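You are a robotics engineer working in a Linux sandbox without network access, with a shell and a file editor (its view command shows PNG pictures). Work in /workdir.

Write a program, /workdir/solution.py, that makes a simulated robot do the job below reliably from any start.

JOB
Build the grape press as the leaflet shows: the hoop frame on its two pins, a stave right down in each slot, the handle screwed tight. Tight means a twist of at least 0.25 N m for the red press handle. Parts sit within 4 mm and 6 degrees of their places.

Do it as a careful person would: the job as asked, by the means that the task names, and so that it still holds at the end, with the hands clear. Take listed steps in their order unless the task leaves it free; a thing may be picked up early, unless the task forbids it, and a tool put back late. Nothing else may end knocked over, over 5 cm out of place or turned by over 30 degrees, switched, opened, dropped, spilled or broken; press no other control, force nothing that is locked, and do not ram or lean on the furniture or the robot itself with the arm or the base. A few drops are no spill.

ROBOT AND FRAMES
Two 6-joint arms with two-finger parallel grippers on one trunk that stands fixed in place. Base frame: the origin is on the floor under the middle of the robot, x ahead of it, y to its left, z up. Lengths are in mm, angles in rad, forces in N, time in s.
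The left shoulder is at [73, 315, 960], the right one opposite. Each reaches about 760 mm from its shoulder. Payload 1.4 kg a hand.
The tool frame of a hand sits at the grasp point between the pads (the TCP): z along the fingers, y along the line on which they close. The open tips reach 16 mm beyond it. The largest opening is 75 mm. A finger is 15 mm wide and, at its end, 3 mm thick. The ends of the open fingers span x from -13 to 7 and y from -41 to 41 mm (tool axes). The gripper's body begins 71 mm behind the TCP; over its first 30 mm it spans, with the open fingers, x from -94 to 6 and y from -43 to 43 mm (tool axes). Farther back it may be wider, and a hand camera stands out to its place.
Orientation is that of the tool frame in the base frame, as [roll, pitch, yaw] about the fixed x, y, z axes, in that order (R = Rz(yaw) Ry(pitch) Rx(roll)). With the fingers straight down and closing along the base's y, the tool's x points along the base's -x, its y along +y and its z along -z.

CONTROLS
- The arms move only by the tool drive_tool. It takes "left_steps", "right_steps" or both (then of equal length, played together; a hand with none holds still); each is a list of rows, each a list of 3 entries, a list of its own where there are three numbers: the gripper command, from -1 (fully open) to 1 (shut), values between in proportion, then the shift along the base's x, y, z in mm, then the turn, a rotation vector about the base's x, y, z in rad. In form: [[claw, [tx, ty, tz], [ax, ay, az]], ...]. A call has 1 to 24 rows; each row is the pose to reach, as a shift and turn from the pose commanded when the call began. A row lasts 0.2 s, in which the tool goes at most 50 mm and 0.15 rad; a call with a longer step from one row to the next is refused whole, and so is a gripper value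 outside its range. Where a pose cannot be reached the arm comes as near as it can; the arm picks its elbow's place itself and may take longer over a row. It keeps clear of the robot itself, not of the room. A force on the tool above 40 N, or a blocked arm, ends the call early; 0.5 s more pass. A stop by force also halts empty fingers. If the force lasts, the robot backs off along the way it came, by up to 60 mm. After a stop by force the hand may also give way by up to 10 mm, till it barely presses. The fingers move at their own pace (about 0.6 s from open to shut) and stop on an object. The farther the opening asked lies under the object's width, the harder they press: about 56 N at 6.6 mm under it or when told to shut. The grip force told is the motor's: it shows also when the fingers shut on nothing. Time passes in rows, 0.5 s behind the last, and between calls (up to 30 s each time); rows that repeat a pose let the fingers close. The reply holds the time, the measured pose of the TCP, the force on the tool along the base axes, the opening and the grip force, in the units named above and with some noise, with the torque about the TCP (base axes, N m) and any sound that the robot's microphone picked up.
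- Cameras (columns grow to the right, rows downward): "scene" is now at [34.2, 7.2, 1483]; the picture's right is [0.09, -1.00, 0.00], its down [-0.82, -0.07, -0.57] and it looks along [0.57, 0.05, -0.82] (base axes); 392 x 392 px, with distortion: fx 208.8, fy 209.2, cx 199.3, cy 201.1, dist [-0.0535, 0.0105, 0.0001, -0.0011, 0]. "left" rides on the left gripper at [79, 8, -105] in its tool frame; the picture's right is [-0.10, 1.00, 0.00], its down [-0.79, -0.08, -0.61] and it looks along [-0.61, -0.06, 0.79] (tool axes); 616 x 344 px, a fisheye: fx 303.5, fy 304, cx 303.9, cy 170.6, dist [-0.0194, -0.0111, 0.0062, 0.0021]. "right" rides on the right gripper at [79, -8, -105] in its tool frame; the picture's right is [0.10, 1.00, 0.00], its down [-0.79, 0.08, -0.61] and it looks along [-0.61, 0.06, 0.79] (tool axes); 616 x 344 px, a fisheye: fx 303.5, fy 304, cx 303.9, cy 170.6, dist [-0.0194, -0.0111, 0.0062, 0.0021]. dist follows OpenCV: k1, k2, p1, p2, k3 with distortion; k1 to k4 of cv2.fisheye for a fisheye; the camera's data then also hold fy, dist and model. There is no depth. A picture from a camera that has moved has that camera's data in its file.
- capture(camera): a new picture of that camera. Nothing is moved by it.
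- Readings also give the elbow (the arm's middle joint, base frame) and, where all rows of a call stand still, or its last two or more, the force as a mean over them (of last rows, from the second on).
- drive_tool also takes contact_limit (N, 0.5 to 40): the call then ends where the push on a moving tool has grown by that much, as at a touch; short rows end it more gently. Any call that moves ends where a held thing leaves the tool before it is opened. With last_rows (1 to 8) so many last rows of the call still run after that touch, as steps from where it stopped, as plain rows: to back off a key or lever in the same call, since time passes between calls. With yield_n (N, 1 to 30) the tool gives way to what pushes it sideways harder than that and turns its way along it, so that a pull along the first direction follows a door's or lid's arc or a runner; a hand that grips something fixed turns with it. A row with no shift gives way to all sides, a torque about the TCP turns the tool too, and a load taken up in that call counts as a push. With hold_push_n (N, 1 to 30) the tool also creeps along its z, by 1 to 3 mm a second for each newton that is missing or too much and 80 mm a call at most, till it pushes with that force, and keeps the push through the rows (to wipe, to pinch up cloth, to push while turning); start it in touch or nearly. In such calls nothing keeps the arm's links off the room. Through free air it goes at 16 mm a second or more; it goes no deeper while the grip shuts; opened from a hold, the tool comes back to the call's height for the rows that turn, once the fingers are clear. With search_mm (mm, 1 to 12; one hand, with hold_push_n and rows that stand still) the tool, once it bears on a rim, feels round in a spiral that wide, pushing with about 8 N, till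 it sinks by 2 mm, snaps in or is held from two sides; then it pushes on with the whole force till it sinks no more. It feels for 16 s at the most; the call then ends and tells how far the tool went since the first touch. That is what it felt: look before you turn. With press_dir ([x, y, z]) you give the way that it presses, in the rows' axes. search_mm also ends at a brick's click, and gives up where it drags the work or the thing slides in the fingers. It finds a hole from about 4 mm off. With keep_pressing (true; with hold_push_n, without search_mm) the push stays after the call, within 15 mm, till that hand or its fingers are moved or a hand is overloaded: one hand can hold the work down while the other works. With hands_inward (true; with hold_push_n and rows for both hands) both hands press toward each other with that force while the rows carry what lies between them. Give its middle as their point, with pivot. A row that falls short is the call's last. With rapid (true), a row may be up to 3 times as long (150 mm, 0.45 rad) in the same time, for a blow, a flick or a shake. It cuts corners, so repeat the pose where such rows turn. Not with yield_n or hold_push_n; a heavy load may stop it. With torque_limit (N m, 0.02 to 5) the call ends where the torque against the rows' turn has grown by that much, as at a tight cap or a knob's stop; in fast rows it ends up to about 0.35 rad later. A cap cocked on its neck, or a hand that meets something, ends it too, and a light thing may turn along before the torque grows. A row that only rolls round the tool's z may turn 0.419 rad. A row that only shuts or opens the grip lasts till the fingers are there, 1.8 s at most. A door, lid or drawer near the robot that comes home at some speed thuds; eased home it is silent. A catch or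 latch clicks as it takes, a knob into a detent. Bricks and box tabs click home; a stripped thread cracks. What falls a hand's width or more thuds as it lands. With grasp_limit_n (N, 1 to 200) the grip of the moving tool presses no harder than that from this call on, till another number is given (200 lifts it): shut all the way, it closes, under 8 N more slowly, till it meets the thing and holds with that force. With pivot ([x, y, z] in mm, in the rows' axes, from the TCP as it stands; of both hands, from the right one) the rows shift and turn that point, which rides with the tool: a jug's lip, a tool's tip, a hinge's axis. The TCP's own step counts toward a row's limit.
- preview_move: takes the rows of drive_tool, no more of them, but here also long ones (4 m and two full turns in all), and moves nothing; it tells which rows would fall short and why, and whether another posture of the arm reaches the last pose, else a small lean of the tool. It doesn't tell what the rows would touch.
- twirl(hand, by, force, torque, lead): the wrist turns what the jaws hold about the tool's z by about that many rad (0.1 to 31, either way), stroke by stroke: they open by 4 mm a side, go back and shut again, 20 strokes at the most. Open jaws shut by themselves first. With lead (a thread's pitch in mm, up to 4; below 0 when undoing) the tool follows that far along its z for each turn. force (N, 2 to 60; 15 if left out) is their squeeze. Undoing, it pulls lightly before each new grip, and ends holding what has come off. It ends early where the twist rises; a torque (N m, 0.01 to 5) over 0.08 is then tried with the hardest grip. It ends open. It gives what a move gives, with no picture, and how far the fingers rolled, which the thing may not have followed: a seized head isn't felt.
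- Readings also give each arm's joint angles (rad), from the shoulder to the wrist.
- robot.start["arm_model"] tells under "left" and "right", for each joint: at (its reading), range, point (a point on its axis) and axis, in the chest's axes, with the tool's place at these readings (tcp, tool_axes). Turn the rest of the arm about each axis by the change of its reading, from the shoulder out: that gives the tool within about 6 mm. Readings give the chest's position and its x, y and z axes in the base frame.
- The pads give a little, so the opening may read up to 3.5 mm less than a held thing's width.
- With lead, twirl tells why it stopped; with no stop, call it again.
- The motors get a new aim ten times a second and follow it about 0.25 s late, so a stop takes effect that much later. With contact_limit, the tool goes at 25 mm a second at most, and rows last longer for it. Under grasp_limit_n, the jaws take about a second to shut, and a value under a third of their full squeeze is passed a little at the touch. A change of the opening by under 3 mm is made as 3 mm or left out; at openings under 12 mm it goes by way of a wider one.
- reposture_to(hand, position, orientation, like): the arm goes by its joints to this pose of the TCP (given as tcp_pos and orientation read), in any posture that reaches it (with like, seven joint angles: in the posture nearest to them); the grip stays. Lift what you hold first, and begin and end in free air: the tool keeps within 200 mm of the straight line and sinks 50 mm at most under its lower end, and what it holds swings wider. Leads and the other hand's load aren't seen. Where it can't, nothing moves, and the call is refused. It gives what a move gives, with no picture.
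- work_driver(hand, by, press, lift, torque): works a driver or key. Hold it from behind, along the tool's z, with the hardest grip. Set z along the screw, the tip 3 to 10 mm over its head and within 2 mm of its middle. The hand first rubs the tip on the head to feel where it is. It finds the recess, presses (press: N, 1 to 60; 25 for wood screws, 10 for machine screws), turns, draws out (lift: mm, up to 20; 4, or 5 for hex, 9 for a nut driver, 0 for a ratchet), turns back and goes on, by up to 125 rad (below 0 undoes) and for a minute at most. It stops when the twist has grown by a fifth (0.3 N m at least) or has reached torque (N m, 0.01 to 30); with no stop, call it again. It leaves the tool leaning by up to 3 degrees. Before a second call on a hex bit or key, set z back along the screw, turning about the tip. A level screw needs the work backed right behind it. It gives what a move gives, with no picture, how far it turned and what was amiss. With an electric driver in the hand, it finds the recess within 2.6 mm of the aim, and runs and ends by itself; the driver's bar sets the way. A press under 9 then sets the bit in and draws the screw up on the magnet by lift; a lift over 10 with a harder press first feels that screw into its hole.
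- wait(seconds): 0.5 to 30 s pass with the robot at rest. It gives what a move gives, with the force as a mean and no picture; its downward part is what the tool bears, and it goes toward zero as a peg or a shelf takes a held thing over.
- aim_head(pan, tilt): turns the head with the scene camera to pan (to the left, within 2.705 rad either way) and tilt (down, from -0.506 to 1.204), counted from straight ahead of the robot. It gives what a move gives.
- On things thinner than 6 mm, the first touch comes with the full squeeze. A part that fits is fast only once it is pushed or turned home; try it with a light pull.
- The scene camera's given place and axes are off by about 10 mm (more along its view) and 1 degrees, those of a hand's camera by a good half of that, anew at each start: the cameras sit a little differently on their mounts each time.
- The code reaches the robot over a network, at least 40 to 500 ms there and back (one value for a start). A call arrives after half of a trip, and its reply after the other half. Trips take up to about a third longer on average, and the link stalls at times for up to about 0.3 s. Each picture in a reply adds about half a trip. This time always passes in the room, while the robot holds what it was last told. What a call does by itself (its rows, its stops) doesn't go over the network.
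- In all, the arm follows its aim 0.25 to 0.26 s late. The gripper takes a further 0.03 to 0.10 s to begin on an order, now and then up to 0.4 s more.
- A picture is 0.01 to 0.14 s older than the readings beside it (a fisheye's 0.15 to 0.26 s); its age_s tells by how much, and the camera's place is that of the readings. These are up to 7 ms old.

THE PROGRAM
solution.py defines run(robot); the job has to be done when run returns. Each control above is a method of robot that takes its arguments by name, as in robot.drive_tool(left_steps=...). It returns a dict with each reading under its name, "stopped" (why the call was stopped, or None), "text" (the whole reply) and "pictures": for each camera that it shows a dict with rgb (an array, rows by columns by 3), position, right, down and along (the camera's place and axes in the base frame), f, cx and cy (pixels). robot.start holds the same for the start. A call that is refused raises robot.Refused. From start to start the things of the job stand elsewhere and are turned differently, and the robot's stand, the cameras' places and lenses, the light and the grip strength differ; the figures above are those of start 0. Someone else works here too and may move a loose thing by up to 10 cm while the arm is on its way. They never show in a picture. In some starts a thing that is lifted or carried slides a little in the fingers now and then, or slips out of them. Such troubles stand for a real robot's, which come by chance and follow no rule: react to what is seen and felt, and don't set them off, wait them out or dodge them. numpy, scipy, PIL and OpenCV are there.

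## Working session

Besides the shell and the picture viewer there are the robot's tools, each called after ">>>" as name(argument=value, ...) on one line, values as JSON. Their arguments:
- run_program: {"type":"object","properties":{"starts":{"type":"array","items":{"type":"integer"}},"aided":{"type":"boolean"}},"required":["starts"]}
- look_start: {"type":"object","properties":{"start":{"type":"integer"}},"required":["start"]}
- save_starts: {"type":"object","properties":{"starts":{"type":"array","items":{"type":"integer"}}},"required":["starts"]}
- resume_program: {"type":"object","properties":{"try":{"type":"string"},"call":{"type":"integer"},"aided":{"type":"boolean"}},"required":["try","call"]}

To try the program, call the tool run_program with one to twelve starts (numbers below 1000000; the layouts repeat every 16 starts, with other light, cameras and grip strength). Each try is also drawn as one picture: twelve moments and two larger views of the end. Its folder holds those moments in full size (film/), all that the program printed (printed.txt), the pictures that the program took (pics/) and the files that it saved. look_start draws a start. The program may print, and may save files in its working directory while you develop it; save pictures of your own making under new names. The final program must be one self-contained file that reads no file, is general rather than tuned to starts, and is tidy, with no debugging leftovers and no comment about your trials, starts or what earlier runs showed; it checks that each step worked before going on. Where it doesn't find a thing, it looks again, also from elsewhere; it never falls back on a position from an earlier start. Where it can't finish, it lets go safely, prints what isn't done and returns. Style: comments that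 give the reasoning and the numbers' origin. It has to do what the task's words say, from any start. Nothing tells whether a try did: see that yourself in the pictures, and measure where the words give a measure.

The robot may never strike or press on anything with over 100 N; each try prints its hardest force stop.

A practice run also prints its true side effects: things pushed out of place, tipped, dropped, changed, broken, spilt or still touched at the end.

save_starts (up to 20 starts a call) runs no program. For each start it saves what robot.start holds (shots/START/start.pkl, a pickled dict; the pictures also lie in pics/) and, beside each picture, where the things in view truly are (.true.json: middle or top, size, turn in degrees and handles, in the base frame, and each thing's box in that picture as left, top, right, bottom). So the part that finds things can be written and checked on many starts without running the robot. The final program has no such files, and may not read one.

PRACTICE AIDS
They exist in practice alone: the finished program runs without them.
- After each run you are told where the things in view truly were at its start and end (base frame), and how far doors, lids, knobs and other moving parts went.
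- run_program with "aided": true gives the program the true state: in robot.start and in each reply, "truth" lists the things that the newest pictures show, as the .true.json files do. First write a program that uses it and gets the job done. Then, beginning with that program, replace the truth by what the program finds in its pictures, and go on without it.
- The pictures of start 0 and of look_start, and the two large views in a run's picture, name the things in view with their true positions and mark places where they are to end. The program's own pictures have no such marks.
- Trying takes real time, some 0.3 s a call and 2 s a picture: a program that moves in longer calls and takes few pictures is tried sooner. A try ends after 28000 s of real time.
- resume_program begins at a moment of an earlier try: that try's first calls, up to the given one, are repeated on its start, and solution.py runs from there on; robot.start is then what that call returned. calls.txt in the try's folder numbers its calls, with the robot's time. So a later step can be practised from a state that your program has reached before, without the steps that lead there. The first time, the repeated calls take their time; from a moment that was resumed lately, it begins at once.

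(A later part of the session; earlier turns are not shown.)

```bash
cd /workdir && ls && wc -l src/*.py && cat src/a_geom.py src/c_parts.py
```

```text
dev
old
pics
runs
shots
solution.py
src
start0
  161 src/a_geom.py
  448 src/b_vision.py
  186 src/c_parts.py
  177 src/d_arm.py
  308 src/e_world.py
   91 src/f_plan.py
  173 src/g_hands.py
   51 src/h_job.py
 1595 total
"""Builds the grape press in the leaflet's order: strainer, round board, three blocks crosswise, hoop frame,
twelve staves, collar, handle.

The arms are soft and their readings are degrees off, so the cameras lead. Every picture is matched against
the known shapes of the parts, and one Kalman filter keeps both the parts' places and each arm's errors.
The same softness gives forces: a joint that is commanded beyond where it can go pushes in proportion.

Lengths are in mm, angles in rad, forces in N. The world frame is the robot's base frame. A part's own frame
has its origin in the middle of its underside, z up. Sizes were measured in close pictures of the parts.
"""
import functools
import itertools
from collections import Counter, namedtuple

import cv2
import numpy as np
from scipy.linalg import block_diag
from scipy.spatial import ConvexHull
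from scipy.spatial.transform import Rotation

# ----------------------------------------------------------------------------------------------
# Poses (4 x 4 matrices) and the arms' kinematics
# ----------------------------------------------------------------------------------------------

TABLE_Z = 740.0
UP = np.array([0.0, 0.0, 1.0])
DOWN = np.diag([-1.0, 1.0, -1.0])  # the tool's axes with the fingers straight down, closing along y


def unit(v):
    v = np.asarray(v, float)
    return v / np.linalg.norm(v, axis=-1, keepdims=True)


def wrap(a, period=2 * np.pi):
    return (a + period / 2) % period - period / 2


def ramp(x, zero, one):
    return np.clip((x - zero) / (one - zero), 0.0, 1.0)


def rot_x(a):
    c, s = np.cos(a), np.sin(a)
    return np.array([[1, 0, 0], [0, c, -s], [0, s, c]])


def rot_y(a):
    c, s = np.cos(a), np.sin(a)
    return np.array([[c, 0, s], [0, 1, 0], [-s, 0, c]])


def rot_z(a):
    c, s = np.cos(a), np.sin(a)
    return np.array([[c, -s, 0], [s, c, 0], [0, 0, 1]])


def expm(v):
    return cv2.Rodrigues(np.array(v, float))[0]


def logm(R):
    return Rotation.from_matrix(R).as_rotvec()


def pose(R, p):
    T = np.eye(4)
    T[:3, :3], T[:3, 3] = R, p
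    return T


def upright(x, y, z, yaw=0.0):
    return pose(rot_z(yaw), [x, y, z])


def inv(T):
    return pose(T[:3, :3].T, -T[:3, :3].T @ T[:3, 3])


def apply(T, P):
    return np.asarray(P, float) @ T[:3, :3].T + T[:3, 3]


def shifted(T, by):
    return pose(T[:3, :3], T[:3, 3] + by)


def moved(T, step):
    """T shifted by step[:3] and turned about its own origin by step[3:] (world axes)."""
    return pose(expm(step[3:]) @ T[:3, :3], T[:3, 3] + step[:3])


def step_between(A, B):
    """The step that moves A to B."""
    return np.r_[B[:3, 3] - A[:3, 3], logm(B[:3, :3] @ A[:3, :3].T)]


def bearing(v):
    return np.arctan2(v[1], v[0])


def toward(angle):
    return np.array([np.cos(angle), np.sin(angle), 0.0])


def tool_axes(heading, tilt):
    """Fingers that lean from straight down by tilt, tips toward the heading, and close level across it.

    The camera is then behind and under them."""
    return rot_z(heading) @ rot_y(-tilt) @ DOWN


# The links, from robot.start["arm_model"]. The joints are: azimuth, shoulder, elbow, wrist pitch, wrist yaw, roll.
ARM_AXIS = {'left': np.array([60.0, 300.0, 0.0]), 'right': np.array([60.0, -300.0, 0.0])}
SHOULDER = np.array([20.0, 0.0, 960.0])  # from the foot of the arm's upright axis
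UPPER_ARM, FOREARM, FOREARM_BEND = 264.0, np.hypot(245.0, 60.0), np.arctan2(60.0, 245.0)
WRIST_LINK = 74.0
WRIST = np.array([-44.0, 0.0, -166.3])  # where the last two axes meet, in the tool frame
LOWEST = np.array([-2.5, -1.5, FOREARM_BEND + 0.22, -1.53, -1.53, -2.05])  # the elbow keeps a little bend
HIGHEST = np.array([2.5, 2.0, 3.0, 1.53, 1.53, 2.05])


def links(side, q):
    """The elbow's and the wrist pitch joint's places, and the tool's pose."""
    azimuth, shoulder, elbow, pitch, yaw, roll = q
    turn, lean = rot_z(azimuth), shoulder + elbow + pitch - np.pi
    first = SHOULDER + rot_y(shoulder)[:, 2] * UPPER_ARM
    second = first + rot_y(shoulder + elbow - FOREARM_BEND)[:, 2] * FOREARM
    third = second - rot_y(lean)[:, 2] * WRIST_LINK
    first, second, third = ARM_AXIS[side] + np.array([first, second, third]) @ turn.T
    R = turn @ rot_y(lean) @ rot_x(yaw) @ rot_z(roll) @ DOWN
    return first, second, pose(R, third - R @ WRIST)


def forward(side, q):
    return links(side, q)[2]


def joints_for(side, T):
    """The joint angles for a tool pose. Beyond reach, the elbow comes out straight."""
    wrist = apply(T, WRIST) - ARM_AXIS[side]
    azimuth = bearing(wrist)
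    M = rot_z(-azimuth) @ T[:3, :3] @ DOWN
    lean, yaw, roll = np.arctan2(M[0, 2], M[2, 2]), -np.arcsin(np.clip(M[1, 2], -1, 1)), np.arctan2(M[1, 0], M[1, 1])
    out = np.hypot(wrist[0], wrist[1]) + WRIST_LINK * np.sin(lean) - SHOULDER[0]
    up = wrist[2] + WRIST_LINK * np.cos(lean) - SHOULDER[2]
    bend = np.arccos(np.clip((out ** 2 + up ** 2 - UPPER_ARM ** 2 - FOREARM ** 2) / (2 * UPPER_ARM * FOREARM), -1, 1))
    shoulder = np.arctan2(out, up) - np.arctan2(FOREARM * np.sin(bend), UPPER_ARM + FOREARM * np.cos(bend))
    elbow = bend + FOREARM_BEND
    return np.array([azimuth, shoulder, elbow, lean + np.pi - shoulder - elbow, yaw, roll])


def leeway(q):
    """How far the nearest joint is from its limit."""
    return min(np.min(q - LOWEST), np.min(HIGHEST - q))


def slopes(function, x):
    """The steps of a pose per unit of each entry of x, as columns."""
    T = function(x)
    return np.array([step_between(T, function(x + 1e-4 * e)) for e in np.eye(len(x))]).T / 1e-4


# ----------------------------------------------------------------------------------------------
# The parts and the hand
# ----------------------------------------------------------------------------------------------

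PAN_RADIUS, PAN_FLOOR, PAN_RIM = 112.0, 34.0, 47.0  # the base's frame has x along the pins and the spout at -y
SPINDLE_TOP, PIN_AT, PIN_TOP = 180.0, 91.6, 53.0
FRAME_INNER, FRAME_OUTER, FRAME_TOP, SLOT_AT = 60.0, 76.0, 84.0, 68.0  # a twelve-sided ring, a slot in each side
STAVE_WIDTH, STAVE_THICKNESS, STAVE_LENGTH = 26.0, 10.0, 115.0
HANDLE_ARM, HANDLE_ARM_Z = 61.5, 16.0
POCKETS = [upright(42.0 * (i - 2.5), 52.0 * (j - 0.5), 5.0) for j in range(2) for i in range(6)]  # in the rack's frame
OPEN = 75.0
WEIGHTS = {'strainer': 1.0, 'board': 1.3, 'block': 0.4, 'frame': 4.0, 'stave': 0.2, 'collar': 1.4, 'handle': 1.2}


def rectangle(half_x, half_y, x=0.0, y=0.0):
    return np.array([[x - half_x, y - half_y], [x + half_x, y - half_y], [x + half_x, y + half_y], [x - half_x, y + half_y]])


def turned(outline, angle):
    return np.asarray(outline, float) @ rot_z(angle)[:2, :2].T


def yaws(step_deg, span_deg):
    return np.radians(np.arange(0.0, span_deg, step_deg))


def base_shape():
    shape = Shape('red', (32.0, 45.0), yaws(10, 360))
    low, spout = 27.0, 16.5
    start, end = -np.pi / 2 + 0.17, 1.5 * np.pi - 0.17  # the wall is open at the spout
    for z in (low, PAN_RIM):
        shape.circle(PAN_RADIUS, z, start=start, end=end)
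    shape.cone(PAN_RADIUS, low, PAN_RADIUS, PAN_RIM, rims=(False, False), hides=False)
    shape.cone(PAN_RADIUS, low, PAN_RADIUS, PAN_FLOOR, rims=(False, False))
    angles = np.linspace(start, end, 21)
    for a, b in zip(angles, angles[1:]):
        wall = [r * toward(t)[:2] for r in (PAN_RADIUS - 4.0, PAN_RADIUS) for t in (a, b)]
        shape.prism(wall, low, PAN_RIM, edges=False)
    shape.prism(rectangle(spout, 14.0, y=-122.0), 30.0, PAN_FLOOR, edges=False)
    shape.line([-spout, -136.0, 30.0], [spout, -136.0, 30.0])
    for side in (-1, 1):
        shape.prism(rectangle(1.5, 12.0, side * (spout - 1.5), -124.0), 30.0, PAN_RIM, edges=False)
        corners = [[side * spout, y, z] for y, z in ((-112, 30), (-136, 30), (-136, PAN_RIM), (-112, PAN_RIM))]
        for a, b in zip(corners, corners[1:]):
            shape.line(a, b)
        pin = (side * PIN_AT, 0.0)
        shape.cone(4.0, PAN_FLOOR, 4.0, PIN_TOP - 6.0, pin, rims=(False, True))
        shape.cone(4.0, PIN_TOP - 6.0, 0.5, PIN_TOP, pin, rims=(False, False))
    shape.cone(6.8, PAN_FLOOR, 6.8, SPINDLE_TOP - 7.0, rims=(True, False))
    shape.cone(6.8, SPINDLE_TOP - 7.0, 5.0, SPINDLE_TOP, rims=(False, True))
    return shape


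def ring_shape():
    shape = Shape('iron', (78.0,))
    half = np.tan(np.pi / 12)
    for k, angle in enumerate(yaws(30, 360)):
        side = turned([[r, r * half * s] for r, s in ((FRAME_INNER, -1), (FRAME_OUTER, -1), (FRAME_OUTER, 1), (FRAME_INNER, 1))], angle)
        slot = turned([[62.2, -13.7], [62.2, 13.7]], angle)
        for low, high in ((0.0, 17.5), (66.0, FRAME_TOP)):
            shape.prism(side, low, high, edges=False)
            for z in (low, high):
                shape.line([*side[1], z], [*side[2], z])
                shape.line([*side[3], z], [*side[0], z])
            shape.line([*slot[0], high], [*slot[1], high])
        if k % 3 == 0:
            post = turned(rectangle(1.7, 6.0, FRAME_OUTER + 1.7), angle)
            shape.prism(post, 0.0, 81.0, edges=False)
            for corner in post[1:3]:
                shape.line([*corner, 17.5], [*corner, 66.0])
    return shape


def with_lugs(shape):
    for side in (-1, 1):
        shape.cone(11.1, 0.0, 11.1, 5.0, (side * PIN_AT, 0.0))
        shape.circle(4.3, 5.0, (side * PIN_AT, 0.0))
    return shape


def disc_shape(stuff, thickness, hub, height, hole):
    shape = Shape(stuff, (1.0, thickness - 1.0))
    shape.cone(56.0, 0.0, 56.0, thickness, rims=(thickness > 5.0, True))
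    shape.cone(hub, thickness, hub, height)
    shape.circle(hole, height)
    return shape


def block_shape():
    shape = Shape('wood', (2.0, 16.0), yaws(10, 180))
    shape.prism(rectangle(48.0, 17.0), 0.0, 18.0)
    shape.circle(7.7, 18.0)
    return shape


def collar_shape():
    shape = Shape('brass', (15.0, 3.0))
    shape.cone(20.0, 0.0, 15.6, 22.0)
    shape.circle(7.7, 22.0)
    return shape


def handle_shape():
    shape = Shape('red', (HANDLE_ARM_Z, HANDLE_ARM_Z + 3.0), yaws(6, 180))
    hub, rod, ball, top = 15.6, 5.5, 9.0, 25.7
    shape.cone(hub, 0.0, hub, top)
    shape.circle(7.1, top)
    for side in (-1, 1):
        root, neck, end = (np.array([side * r, 0.0, HANDLE_ARM_Z]) for r in (hub, HANDLE_ARM - ball, HANDLE_ARM))
        shape.rounds.append((root, neck, rod, rod))
        shape.solid([p + rod * rot_x(a)[:, 1] for p in (root, end) for a in yaws(60, 360)])
        shape.balls.append((end, ball))
        shape.solid(end + 0.65 * ball * np.array(list(itertools.product((-1, 1), repeat=3))))
    return shape


def stave_shape():
    shape, bevel = Shape('wood'), 2.0
    rings = [np.c_[rectangle(STAVE_WIDTH / 2 - inset, STAVE_THICKNESS / 2 - inset), np.full(4, z)]
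             for inset, z in ((bevel, 0.0), (0.0, bevel), (0.0, STAVE_LENGTH - bevel), (bevel, STAVE_LENGTH))]
    shape.solid(np.concatenate(rings))
    for ring in rings:
        shape.loop(ring)
    for a, b in zip(rings[1], rings[2]):
        shape.line(a, b)
    return shape


def rack_shape():
    shape = Shape('iron')
    shape.prism(rectangle(131.0, 45.3), 0.0, 30.0)
    return shape


def full_rack_shape():
    """The dark rack is best found by the block of staves that stand in it."""
    shape = Shape('wood', (105.0, 70.0), yaws(4, 180), crowded=True)
    shape.prism(rectangle(118.0, 31.0), 30.0, 120.0, edges=False)
    return shape


SHAPES = {'base': base_shape(), 'frame': with_lugs(ring_shape()), 'ring': ring_shape(), 'block': block_shape(), 'collar': collar_shape(),
          'strainer': disc_shape('steel', 3.4, 15.8, 22.0, 7.3), 'board': disc_shape('wood', 15.4, 20.0, 30.0, 7.7),
          'handle': handle_shape(), 'stave': stave_shape(),
          'rack': rack_shape(), 'full rack': full_rack_shape(), 'lugs': with_lugs(Shape('iron'))}

# A finger in the tool frame: at each z, its thickness and the x of its back edge. Its front is at x = 7.
FINGER = np.array([[16.0, 2.3, -6.8], [-10.8, 7.1, -25.1], [-50.0, 22.3, -51.8], [-62.0, 22.3, -60.0]])
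CAMERA = np.array([79.0, 0.0, -105.0])
PINCH = np.array([-1.5, 0.0, 8.0])  # the spot of the pads that takes things: near the tips, for the parts are low


@functools.cache
def hand_shape(width):
    shape = Shape('black')
    for side in (-1, 1):
        inner = side * width / 2
        sections = [[[x, inner + side * t, z] for x in (7.0, back) for t in (0.0, thickness)] for z, thickness, back in FINGER]
        for a, b in zip(sections, sections[1:]):
            shape.solid(a + b)
            shape.line(a[1], b[1])
        tip = sections[0]
        shape.line(tip[0], tip[1])
        shape.line(tip[0], tip[2])
        shape.line(tip[2], [-41.6, inner, -35.0])
    shape.prism(rectangle(52.0, 62.0, -43.0), -100.0, -60.0, edges=False)
    shape.prism(rectangle(48.0, 45.0, -44.0), -215.0, -100.0, edges=False)
    return shape


@functools.cache
def hand_spheres(width):
    """Rows of x, y, z and radius that wrap the hand, for keeping it clear of things."""
    rows = []
    for z in np.r_[16.0, np.arange(11.0, -70.0, -7.0)]:
        thickness, back = (np.interp(-z, -FINGER[:, 0], FINGER[:, k]) for k in (1, 2))
        rows += [[x, side * (width / 2 + t), z, 0.0] for x in np.linspace(7.0, back, int((7.0 - back) / 8.0) + 2)
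                 for side in (-1, 1) for t in (0.0, thickness)]
    # The gripper's body as the task gives it, and somewhat wider farther back; the camera (a 30 mm cube) on its arm.
    for z, half in ((-69.0, 38.0), (-81.0, 40.0), (-93.0, 42.0), (-110.0, 44.0), (-130.0, 40.0)):
        rows += [[x, y, z, 8.0] for x in np.linspace(-86.0, -2.0, 9) for y in np.linspace(-half, half, 9)
                 if z > -70.0 or x in (-86.0, -2.0) or abs(y) == half]
    rows += [[86.0, y, -115.0, 23.0] for y in (-8.0, 8.0)] + [[x, 0.0, -135.0, 18.0] for x in (15.0, 35.0, 55.0)]
    return np.array(rows + [[*WRIST, 45.0]])
```

```bash
cd /workdir && cat src/d_arm.py
```

```text
# ----------------------------------------------------------------------------------------------
# An arm: what its readings mean, and how to move it truly
# ----------------------------------------------------------------------------------------------

STIFFNESS = np.array([80e3, 80e3, 80e3, 10e3, 10e3, 10e3])  # N mm per rad of a joint's lag, from lag against force
# By how much friction holds each joint behind its command, turning backward and forward, as measured at rest.
LAGS = np.array([[-3.0, -13.0, -9.0, -1.0, -5.5, -5.0], [4.0, 11.5, 2.5, 4.5, 4.5, 3.0]]) * 1e-3
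RUN_UP = np.array([10.0, 0.0, 0.0, 0.0, 9.0, 9.0]) * 1e-3  # more than the backlash of the joints that bear no weight
# An arm's errors, sized from comparing its readings with its camera: the six joints' zeros; the sag of three joints;
# two links' lengths and the sideways offset; a step at the tool; a step at the shoulder; and a rest that is local.
REST_ERROR = np.array([0.5, 0.5, 0.5, 2e-3, 2e-3, 2e-3])
ERROR_SIZE = np.r_[0.01, 0.02, 0.02, 0.055, 0.025, 0.035, 0.01, 0.01, 0.01, 3.0, 3.0, 3.0,
                   1.0, 1.0, 3.0, 6e-3, 6e-3, 1e-3, 12.0, 6.0, 7.0, 8e-3, 8e-3, 1e-3, REST_ERROR]
NO_WRENCH = np.zeros(6)


class Setback(Exception):
    """A step did not work; it can be tried again."""


def true_pose(side, q, errors):
    upper, fore, hand = np.sin(np.cumsum(q[1:4]) - [0.0, FOREARM_BEND, 0.0])
    q = q + errors[:6]
    q[1:4] += errors[6:9] * [0.6 * upper + 0.4 * fore, fore, hand]  # sag grows with the weight's lever
    elbow, wrist, T = links(side, q)
    shoulder = ARM_AXIS[side] + rot_z(q[0]) @ SHOULDER
    T[:3, 3] += errors[9:12] @ [(elbow - shoulder) / UPPER_ARM, (wrist - elbow) / FOREARM, toward(q[0] + np.pi / 2)]
    T = shifted(T @ moved(np.eye(4), errors[12:18]), -shoulder)
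    return moved(shifted(moved(np.eye(4), errors[18:24]) @ T, shoulder), errors[24:])


class Arm(Placed):
    """T is the tool's true pose as far as it is known. Paths are lists of joint angles, one for each row."""

    def __init__(self, robot, side, on_reply):
        self.robot, self.side, self.on_reply = robot, side, on_reply
        self.axis, self.errors = ARM_AXIS[side], np.zeros(len(ERROR_SIZE))
        self.parent, self.step, self.lags, self.turned = None, np.zeros(6), LAGS.copy(), np.zeros(6)
        self.load, self.claw, self.q = None, -1.0, None
        self.hand = Body('hand', hand_shape(OPEN), np.eye(4))
        self.hand.parent = self
        self.read(robot.start)
        self.forget()

    def read(self, reply):
        turn = Rotation.from_euler('xyz', reply[self.side + '_orientation']).as_matrix()
        self.q = joints_for(self.side, pose(turn, reply[self.side + '_tcp_pos']))
        self.posture, self.width = list(reply[self.side + '_joint angles']), reply[self.side + '_grip_width']
        self.local, self.hand.shape = self.pose_at(self.q), hand_shape(round(self.width * 2) / 2)

    def pose_at(self, q):
        return true_pose(self.side, q, self.errors)

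    def slopes(self):
        return slopes(lambda errors: true_pose(self.side, self.q, errors), self.errors)

    def correct(self, change):
        self.errors = self.errors + change
        self.local = self.pose_at(self.q)

    def solve(self, T, rounds=3):
        """The joint readings at which the tool truly has the pose T."""
        told = T
        for _ in range(rounds):
            q = joints_for(self.side, told)
            told = T @ inv(self.pose_at(q)) @ forward(self.side, q)
        return joints_for(self.side, told)

    def forget(self):
        """Rows count from the pose last commanded, which is unknown at first and after a stop."""
        self.aim, self.led, self.commanded, self.in_step = self.q, self.q, forward(self.side, self.q), False

    def resync(self):
        self.forget()
        turn = Rotation.from_matrix(self.commanded[:3, :3]).as_euler('xyz')
        self.on_reply(self.robot.reposture_to(hand=self.side, position=self.commanded[:3, 3].tolist(),
                                              orientation=turn.tolist(), like=self.posture))
        self.in_step = True

    def send(self, poses):
        """Plays commanded poses, with more rows between them where a step would be too long."""
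        rows, last = [], self.commanded
        for T in poses:
            step = step_between(last, T)
            n = int(max(np.linalg.norm(step[:3]) / 48.0, np.linalg.norm(step[3:]) / 0.145)) + 1
            rows += [moved(last, step * (k + 1) / n) for k in range(n)]
            last = T
        for part in np.array_split(np.array(rows), (len(rows) + 23) // 24):
            steps = [step_between(self.commanded, T) for T in part]
            reply = self.robot.drive_tool(**{self.side + '_steps': [[self.claw, s[:3].tolist(), s[3:].tolist()] for s in steps]})
            self.commanded = part[-1]
            self.on_reply(reply)
            if reply['stopped']:
                self.forget()
                raise Setback(f'the {self.side} arm stopped: {reply["stopped"]}')

    def lead(self, q, wrench):
        """How far the joints' commands must lead for the tool to exert the wrench and bear its load."""
        if self.load is not None:
            weight = WEIGHTS[self.load.kind] * UP
            lever = self.pose_at(q)[:3, :3] @ apply(self.load.local, self.load.shape.box.mean(0))
            wrench = wrench + np.r_[weight, np.cross(lever, weight)]
        return slopes(lambda angles: forward(self.side, angles), q).T @ wrench / STIFFNESS if wrench.any() else 0.0

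    def follow(self, path, wrench=NO_WRENCH, hold=1):
        """Goes along the path, each joint led by its lag. The wrench may be one for each row."""
        poses = []
        for q, exerted in zip(path, np.broadcast_to(wrench, (len(path), 6))):
            led = q + self.lead(q, exerted)
            change, self.aim, self.led = led - self.led, q, led
            back = (change * self.turned < 0.0) & (np.abs(change) > 6e-4)
            self.turned = np.where(back, change, self.turned + np.copysign(change, self.turned))  # since it last reversed
            lag = np.where(self.turned < 0.0, *self.lags)
            lag[1] *= 0.1 + 0.9 * np.linalg.norm((forward(self.side, q)[:3, 3] - self.axis)[:2]) / 480.0  # grows with the load
            poses.append(forward(self.side, led + lag))
        self.send(poses + poses[-1:] * hold)

    def learn_lags(self):
        """To be called at rest in free air. The joints stick and slip, so one miss counts only in part."""
        ran = np.abs(self.turned) > np.where(RUN_UP > 0.0, 0.005, 0.05)
        miss = self.aim - self.q
        miss[1:4] -= miss[2] * np.array([-0.5, 1.0, -0.5])  # noise in the readings, where it hardly moves the tool
        self.lags[(self.turned >= 0.0).astype(int), np.arange(6)] += 0.25 * ran * np.clip(miss, -0.006, 0.006)
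        self.lags = np.clip(self.lags, LAGS - 0.005, LAGS + 0.005)

    def insist(self, most=3.0):
        """Brings the tool to the height aimed at, against a sticking shoulder or with up to most N on what is under it."""
        force = 0.0
        while abs(self.shortfall()[2]) > 1.8 and abs(force) < most:
            force += np.sign(force or self.shortfall()[2]) * np.clip(0.3 * abs(self.shortfall()[2]), 1.0, most - abs(force) + 0.01)
            self.follow([self.aim], np.r_[force * UP, 0.0, 0.0, 0.0], hold=0)  # the arm gives about 0.3 N a millimetre
            if force * self.shortfall()[2] < 0.0:
                break

    def shortfall(self):
        return self.pose_at(self.aim)[:3, 3] - self.at

    def line(self, T, pace):
        """The path straight from the pose aimed at to T, at up to pace mm a row."""
        start = self.pose_at(self.aim)
        step = step_between(start, T)
        n = int(max(np.linalg.norm(step[:3]), 300.0 * np.linalg.norm(step[3:])) / pace) + 1
        return [self.solve(moved(start, step * (k + 1) / n)) for k in range(n)]

    def slide(self, by, pace=12.0, insist=0.0):
        """Shifts the tool straight; returns by how much it falls short, as a vector."""
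        self.follow(self.line(shifted(self.pose_at(self.aim), by), pace))
        self.insist(insist)
        return self.shortfall()

    def settle(self, T, path=(), rounds=4):
        """Comes to rest at T in free air, ready to go straight down from there.

        The three sideways joints always come from the same side, so their backlash repeats. Sinking leaves
        them as they are, so the run-up is repeated till they stand right."""
        q = self.solve(T)
        for _ in range(rounds):
            self.follow([*path] + [q - share * RUN_UP for share in (1.0, 1.0, 0.6, 0.3, 0.0)])
            if np.linalg.norm(T[:3, 3] - self.at) > 30.0:
                self.in_step = False
                raise Setback(f'the {self.side} arm did not get to its place')
            self.learn_lags()
            path, miss = (), step_between(self.pose_at(np.where(RUN_UP > 0.0, self.q, q)), T)
            if np.linalg.norm(miss[:3]) < 0.8 and np.linalg.norm(miss[3:]) < 0.006:
                break
        if abs(self.shortfall()[2]) > 3.0:
            self.insist()

    def aim_grip(self, width):
        """Sets the opening for the rows to come; 0 holds with the full force."""
        self.claw = float(np.clip(1.0 - 2.0 * width / OPEN, -1.0, 1.0))

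    def open_to(self, width):
        self.aim_grip(width)
        self.send([self.commanded] * 2)
```

```bash
cd /workdir && cat src/e_world.py
```

```text
# ----------------------------------------------------------------------------------------------
# What is where
# ----------------------------------------------------------------------------------------------

class Filter:
    """One Kalman filter over the errors of everything that is placed. A picture measures one thing against another."""

    def __init__(self):
        self.P, self.slots = np.zeros((0, 0)), {}

    def reset(self, member, covariance):
        """Gives a member a fresh doubt about its place on its parent."""
        if member not in self.slots:
            self.slots[member] = slice(len(self.P), len(self.P) + len(covariance))
            self.P = block_diag(self.P, covariance)
        slot = self.slots[member]
        self.P[slot, :] = self.P[:, slot] = 0.0
        self.P[slot, slot] = covariance

    def widen(self, member, covariance):
        self.P[self.slots[member], self.slots[member]] += covariance

    def own_doubt(self, member):
        return self.P[self.slots[member], self.slots[member]]

    def relative(self, body, other):
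        """The steps of the body against the other per unit of each error, and their covariance."""
        H = np.zeros((6, len(self.P)))
        for sign, member in ((1.0, body), (-1.0, other)):
            while member is not None:
                if member in self.slots:
                    lever = np.eye(6)
                    lever[:3, 3:] = np.cross(np.eye(3), body.at - member.at).T
                    H[:, self.slots[member]] += sign * lever @ member.slopes()
                member = member.parent
        return H, H @ self.P @ H.T + doubt(0.15, 0.15, 0.05, 0.05)

    def absorb(self, H, before, step, after):
        """Takes in a measured step that has narrowed the covariance from before to after."""
        gain = np.linalg.solve(before, H @ self.P).T
        self.P = self.P - gain @ (before - after) @ gain.T
        self.P = (self.P + self.P.T) / 2
        change = gain @ step
        for member, slot in self.slots.items():
            member.correct(change[slot])

    def drift(self, arm, kept):
        """An arm's local error is partly another after it has moved."""
        rest = slice(self.slots[arm].stop - 6, self.slots[arm].stop)
        self.P[rest, :] *= kept
        self.P[:, rest] *= kept
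        self.P[rest, rest] += np.diag((1.0 - kept ** 2) * REST_ERROR ** 2)
        arm.correct(np.r_[np.zeros(len(ERROR_SIZE) - 6), (kept - 1.0) * arm.errors[-6:]])


LOOSE = ('base', 'rack', 'frame', 'board', 'strainer', 'block', 'block', 'block', 'collar', 'handle')  # large ones first


class World:
    """The two arms, their cameras and the parts."""

    def __init__(self, robot):
        self.robot, self.filter, self.bodies, self.eyes, self.teal = robot, Filter(), [], {}, {}
        self.arms = [Arm(robot, side, self.note) for side in ARM_AXIS]
        self.ahead = robot.start['head pan, tilt'][0]  # the head starts out facing the job
        self.top = self.top_view = None
        for arm in self.arms:
            self.filter.reset(arm, np.diag(ERROR_SIZE ** 2))
            # Large as the single errors are, they leave the tool within some millimetres of its reading.
            H, before = self.filter.relative(arm, None)
            self.filter.absorb(H, before, np.zeros(6), np.linalg.inv(np.linalg.inv(before) + np.linalg.inv(doubt(7.0, 7.0, 90, 90))))

    def note(self, reply):
        for arm in self.arms:
            before = arm.q
            arm.read(reply)
            way = np.linalg.norm(arm.q - before)
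            if way > 0.003:
                self.filter.drift(arm, 0.9 * np.exp(-way / 0.8))

    def all(self, kind):
        return [body for body in self.bodies if body.kind == kind]

    def one(self, kind):
        return self.all(kind)[0]

    def put(self, body, T, parent, covariance):
        """Notes a body's new place."""
        if body not in self.bodies:
            self.bodies.append(body)
        body.place(T, parent)
        self.filter.reset(body, covariance)

    def screens(self):
        return self.bodies + [arm.hand for arm in self.arms]

    def capture(self, arm=None):
        """A picture from an arm's camera, or from the head's."""
        name = arm.side if arm else 'scene'
        reply = self.robot.capture(camera=name)
        view = View(reply['pictures'][name], self.teal.get(name))
        self.teal.setdefault(name, view.teal)
        told = inv(forward(name, arm.q)) @ view.given if arm else view.given
        if name not in self.eyes:
            self.eyes[name] = Placed()
            self.eyes[name].place(arm.T @ told if arm else told, arm)
            self.filter.reset(self.eyes[name], doubt(4.0, 4.0, 0.4, 0.4) if arm else doubt(10.0, 14.0, 0.9, 0.9))
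        view.place(self.eyes[name].T, self.eyes[name])
        return view

    def try_fit(self, view, group):
        """The share of a rigid group's edges that can be matched, and what the filter would learn from that."""
        H, before = self.filter.relative(group[0], view)
        match, after = track(view, group, self.screens(), before)
        step, group[0].step = group[0].step, np.zeros(6)
        return match * (sum(body.seen for body in group) >= 15), (H, before, step, after)

    def loosen(self, body, view):
        """Allows for a mishap: a load that slid or swung between the pads, a thing nudged, an arm off its model."""
        if body.parent in self.arms:
            self.filter.widen(body, carried(np.diag([4.0, 0.3, 4.0, 0.02, 0.14, 0.02]) ** 2, body.local[:3, 3] - PINCH))
        else:
            self.filter.widen(body, doubt(3.0, 0.0, 0.0, 1.5) if body.parent is None else doubt(1.0, 3.0, 1.5, 4.0))
            if body.parent is None and view.parent.parent is not None:
                self.filter.widen(view.parent.parent, block_diag(np.zeros((len(ERROR_SIZE) - 6,) * 2), doubt(2.5, 1.5, 0.2, 0.2)))

    def measure(self, view, group):
        """Fits a rigid group and, if enough of its edges match, learns from it. Returns whether they did.
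        A good fit matches 0.55 to 1 of them, a chance one about 0.3."""
        match, lesson = self.try_fit(view, group)
        if match < 0.85 and group[0] in self.filter.slots:
            kept = self.filter.P.copy()
            self.loosen(group[0], view)
            looser = self.try_fit(view, group)
            if looser[0] > max(match, 0.4) + 0.06:
                match, lesson = looser
            else:
                self.filter.P = kept
        if match > 0.4:
            self.filter.absorb(*lesson)
        return match > 0.4

    def group(self, body):
        """The body, and what rides on it at a well-known place."""
        riders = [other for other in self.bodies if other is not body and other.rides_on(body)]
        return [body] + [other for other in riders if np.trace(self.filter.own_doubt(other)[:3, :3]) < 12.0]

    def share_in_sight(self, view, body):
        """The share of its edge points in sight; or that of one of its riders, if more."""
        return max(len(visible_edges(view, part, self.screens())[0]) / len(part.shape.edges_from(apply(inv(part.T), view.at))[0])
                   for part in self.group(body)[:4])

    def look(self, arm, *singles):
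        """Takes a picture and learns from all that stands near on the table, then from each of the singles.
        What isn't at its place is sought round about. Returns the view and the bodies that were seen."""
        view, seen = self.capture(arm), []
        if arm and arm.width > OPEN - 1.0:  # open fingers show how the camera sits on its mount
            self.measure(view, [arm.hand])
        standing = [body for body in self.bodies if body.parent is None
                    and (arm is None or np.linalg.norm(body.at - view.at) < 620.0) and self.share_in_sight(view, body) > 0.12]
        missed = []
        for body in sorted(standing, key=lambda body: -body.shape.box[1, 0] / np.linalg.norm(body.at - view.at)):
            (seen if self.measure(view, [b for b in self.group(body) if b is body or b not in singles]) else missed).append(body)
        seen += [body for body in missed if self.share_in_sight(view, body) > 0.25 and self.locate(view, body, body.at, 130.0)]
        seen += [body for body in singles if body.parent is not None and self.measure(view, [body])]
        return view, seen

    def locate(self, view, body, middle, radius):
        """Seeks a body on the table by its colour, checks the likely places by their edges, and takes the best."""
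        riders = [other for other in self.bodies if other is not body and other.rides_on(body)]
        screens = [other for other in self.screens() if not other.rides_on(body)]
        former, best, merit = body.T, None, 0.0
        rough = doubt(9.0, 1.5, 0.4, 7.0)
        for score, T in find(view, SHAPES['full rack' if body.kind == 'rack' else body.kind], screens, middle, radius, self.table()):
            body.place(T)
            search(view, [body] + riders, screens + [body] + riders, doubt(16.0, 1.5, 0.4, 8.0) if len(body.shape.points) > 200 else rough)
            match = track(view, [body] + riders, screens + [body] + riders, rough / 9.0)[0]
            if match > 0.45 and score * match > max(merit, 0.2):
                best, merit = upright(*body.at[:2], TABLE_Z, body.yaw), score * match
        body.place(former)
        if best is None:
            return False
        self.put(body, best, None, doubt(12.0, 0.2, 0.05, 6.0))
        H, before = self.filter.relative(body, view)
        self.filter.absorb(H, before, np.zeros(6), np.linalg.inv(np.linalg.inv(before) + np.linalg.inv(doubt(3.0, 6.0, 90, 90))))
        self.measure(view, [body] + riders)
        return True

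    def find_lugs(self, view, frame):
        """The ring fits in twelve ways, and only the lugs tell which is right. Returns whether one stood out."""
        former, rings, merits = frame.T, [], []
        screens = [other for other in self.screens() if other is not frame]
        for yaw in (0.0, np.pi / 12):
            ring = Body('ring', SHAPES['ring'], former @ upright(0.0, 0.0, 0.0, yaw))
            rings.append((track(view, [ring], screens, doubt(2.0, 0.5, 0.3, 8.0))[0], ring))
        ring = max(rings, key=lambda entry: entry[0])[1]
        for yaw in yaws(30, 180):
            lugs, slight = Body('lugs', SHAPES['lugs'], ring.T @ upright(0.0, 0.0, 0.0, yaw)), doubt(0.7, 0.3, 0.1, 0.7)
            contrast = search(view, [lugs], screens + [ring], slight, tries=60)
            fit(view, [lugs], screens + [ring], slight, 2.0)
            merits.append(contrast * lugs.match * ramp(lugs.seen, 0.0, 25.0))
        second, best = np.sort(merits)[-2:]
        if best < 0.15 + 1.5 * second:  # lugs in plain sight give about 0.5, bare table under 0.1
            return False
        self.put(frame, upright(*ring.at[:2], TABLE_Z, ring.yaw + np.argmax(merits) * np.pi / 6), None, doubt(4.0, 0.2, 0.05, 3.0))
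        return self.measure(view, [frame])

    def table(self):
        """The table top's outline, by the head camera's place as it is now known."""
        return self.top_view.on_level(self.top, TABLE_Z)[:, :2]

    def find_table(self, view):
        plain = cv2.morphologyEx((view.stuff['table'] > 0.6).astype(np.uint8), cv2.MORPH_OPEN, np.ones((3, 3)))
        _, labels, sizes, _ = cv2.connectedComponentsWithStats(cv2.dilate(plain, np.ones((2, 2))))
        rows, columns = np.nonzero((labels == 1 + np.argmax(sizes[1:, cv2.CC_STAT_AREA])) & (plain > 0))
        self.top, self.top_view = cv2.convexHull(np.c_[columns, rows]).reshape(-1, 2), view

    def missing(self):
        return list((Counter(LOOSE) - Counter(body.kind for body in self.bodies)).elements())

    def discover(self, view):
        """Seeks all that hasn't been found yet."""
        for kind in self.missing():
            middle = self.one('base').at if self.all('base') else 550.0 * toward(self.ahead)
            body = Body(kind, SHAPES[kind], np.eye(4))
            staves = [Body('stave', SHAPES['stave'], pocket, body) for pocket in POCKETS if kind == 'rack']
            self.bodies += staves
            if self.locate(view, body, middle, 640.0):
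                for stave in staves:
                    self.put(stave, stave.T, body, doubt(0.8, 0.3, 1.0, 2.0))
            else:
                self.bodies = [other for other in self.bodies if other not in staves]


# ----------------------------------------------------------------------------------------------
# Keeping clear
# ----------------------------------------------------------------------------------------------

def eased(rows):
    """Shares of a way that takes so many rows at full pace. It ends slowly, for the arm trails and would cut corners."""
    return 0.5 - 0.5 * np.cos(np.linspace(0.0, np.pi, int(1.3 * rows) + 3 if rows > 1e-4 else 0)[1:])


class Room:
    """What stands in an arm's way at this moment."""
    AMPLE = 25.0  # gaps are told up to this

    def __init__(self, world, arm, ignore=()):
        self.arm = arm
        self.things = [body for body in world.screens() if not any(body.rides_on(other) for other in (arm, *ignore))]
        self.backs = [inv(body.T) for body in self.things]
        self.middles = np.array([apply(body.T, body.shape.box.mean(0)) for body in self.things])
        self.radii = np.array([np.linalg.norm(np.ptp(body.shape.box, axis=0)) / 2 for body in self.things])

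    def gap(self, T, width, load=None):
        """The least gap around the hand at the pose T, around a load that it holds, and around the forearm."""
        spheres = hand_spheres(round(width))
        if load is not None:
            points = apply(load.local, load.shape.points[::2])
            spheres = np.r_[spheres, np.c_[points, np.zeros(len(points))]]
        forearm = np.linspace(*links(self.arm.side, joints_for(self.arm.side, T))[:2], 9)
        return min(self.gap_around(apply(T, spheres[:, :3]), spheres[:, 3]), self.gap_around(forearm, np.full(9, 50.0)))

    def gap_around(self, P, radii):
        gap = min(self.AMPLE, np.min(P[:, 2] - radii) - TABLE_Z)
        low, high = (P - radii[:, None]).min(0), (P + radii[:, None]).max(0)
        apart = np.linalg.norm(self.middles - np.clip(self.middles, low, high), axis=1) - self.radii
        for k in np.flatnonzero(apart < gap):
            shape, local = self.things[k].shape, apply(self.backs[k], P)
            near = np.max(np.maximum(shape.box[0] - local, local - shape.box[1]), 1) - radii < gap
            if near.any():
                gap = min(gap, np.min(shape.distance(local[near]) - radii[near]))
        return gap

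    def raised(self, q, level):
        """The joints with the tool lifted to the level, and drawn in as far as that needs."""
        T = forward(self.arm.side, q)
        if T[2, 3] >= level:
            return q
        for inward in np.arange(0.0, 200.0, 10.0):
            up = joints_for(self.arm.side, shifted(T, (level - T[2, 3]) * UP - inward * toward(q[0])))
            if up[2] > LOWEST[2] + 0.05:
                break
        return np.clip(up, LOWEST, HIGHEST)

    def route(self, goal, width, pace=35.0):
        """A clear path to the goal's joints: up, across by the joints at the lowest level that is free, and down."""
        arm = self.arm
        ends = [arm.pose_at(q) for q in (arm.aim, goal)]
        tight = [min(0.6 * gap, gap) - 1.5 for gap in (self.gap(T, width, arm.load) for T in ends)]
        low = [forward(arm.side, q)[2, 3] for q in (arm.aim, goal)]
        for level in TABLE_Z + np.array([0.0, 100.0, 150.0, 200.0, 240.0, 280.0, 320.0, 360.0]):
            start, end = self.raised(arm.aim, level), self.raised(goal, level)
            far = np.linalg.norm(step_between(forward(arm.side, start), forward(arm.side, end))[:3])
            path = ([self.raised(arm.aim, z) for z in low[0] + (level - low[0]) * eased((level - low[0]) / pace)]
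                    + [start + (end - start) * share for share in eased(max(far / pace, np.abs(end - start).max() / 0.11))]
                    + [self.raised(goal, z) for z in level + (low[1] - level) * eased((level - low[1]) / pace)])
            between = [(a + b) / 2 for a, b in zip(path, path[1:])]
            for T in map(arm.pose_at, path[::-1] + between):
                # Near the ends, and straight over them, the gap may be somewhat smaller than it is there.
                away = [np.linalg.norm((T[:3, 3] - end[:3, 3]) * [0.2, 0.2, 0.01]) for end in ends]
                if self.gap(T, width, arm.load) < min(18.0, *np.add(tight, away)):
                    break
            else:
                return path
        raise Setback(f'no clear way for the {arm.side} arm')
```

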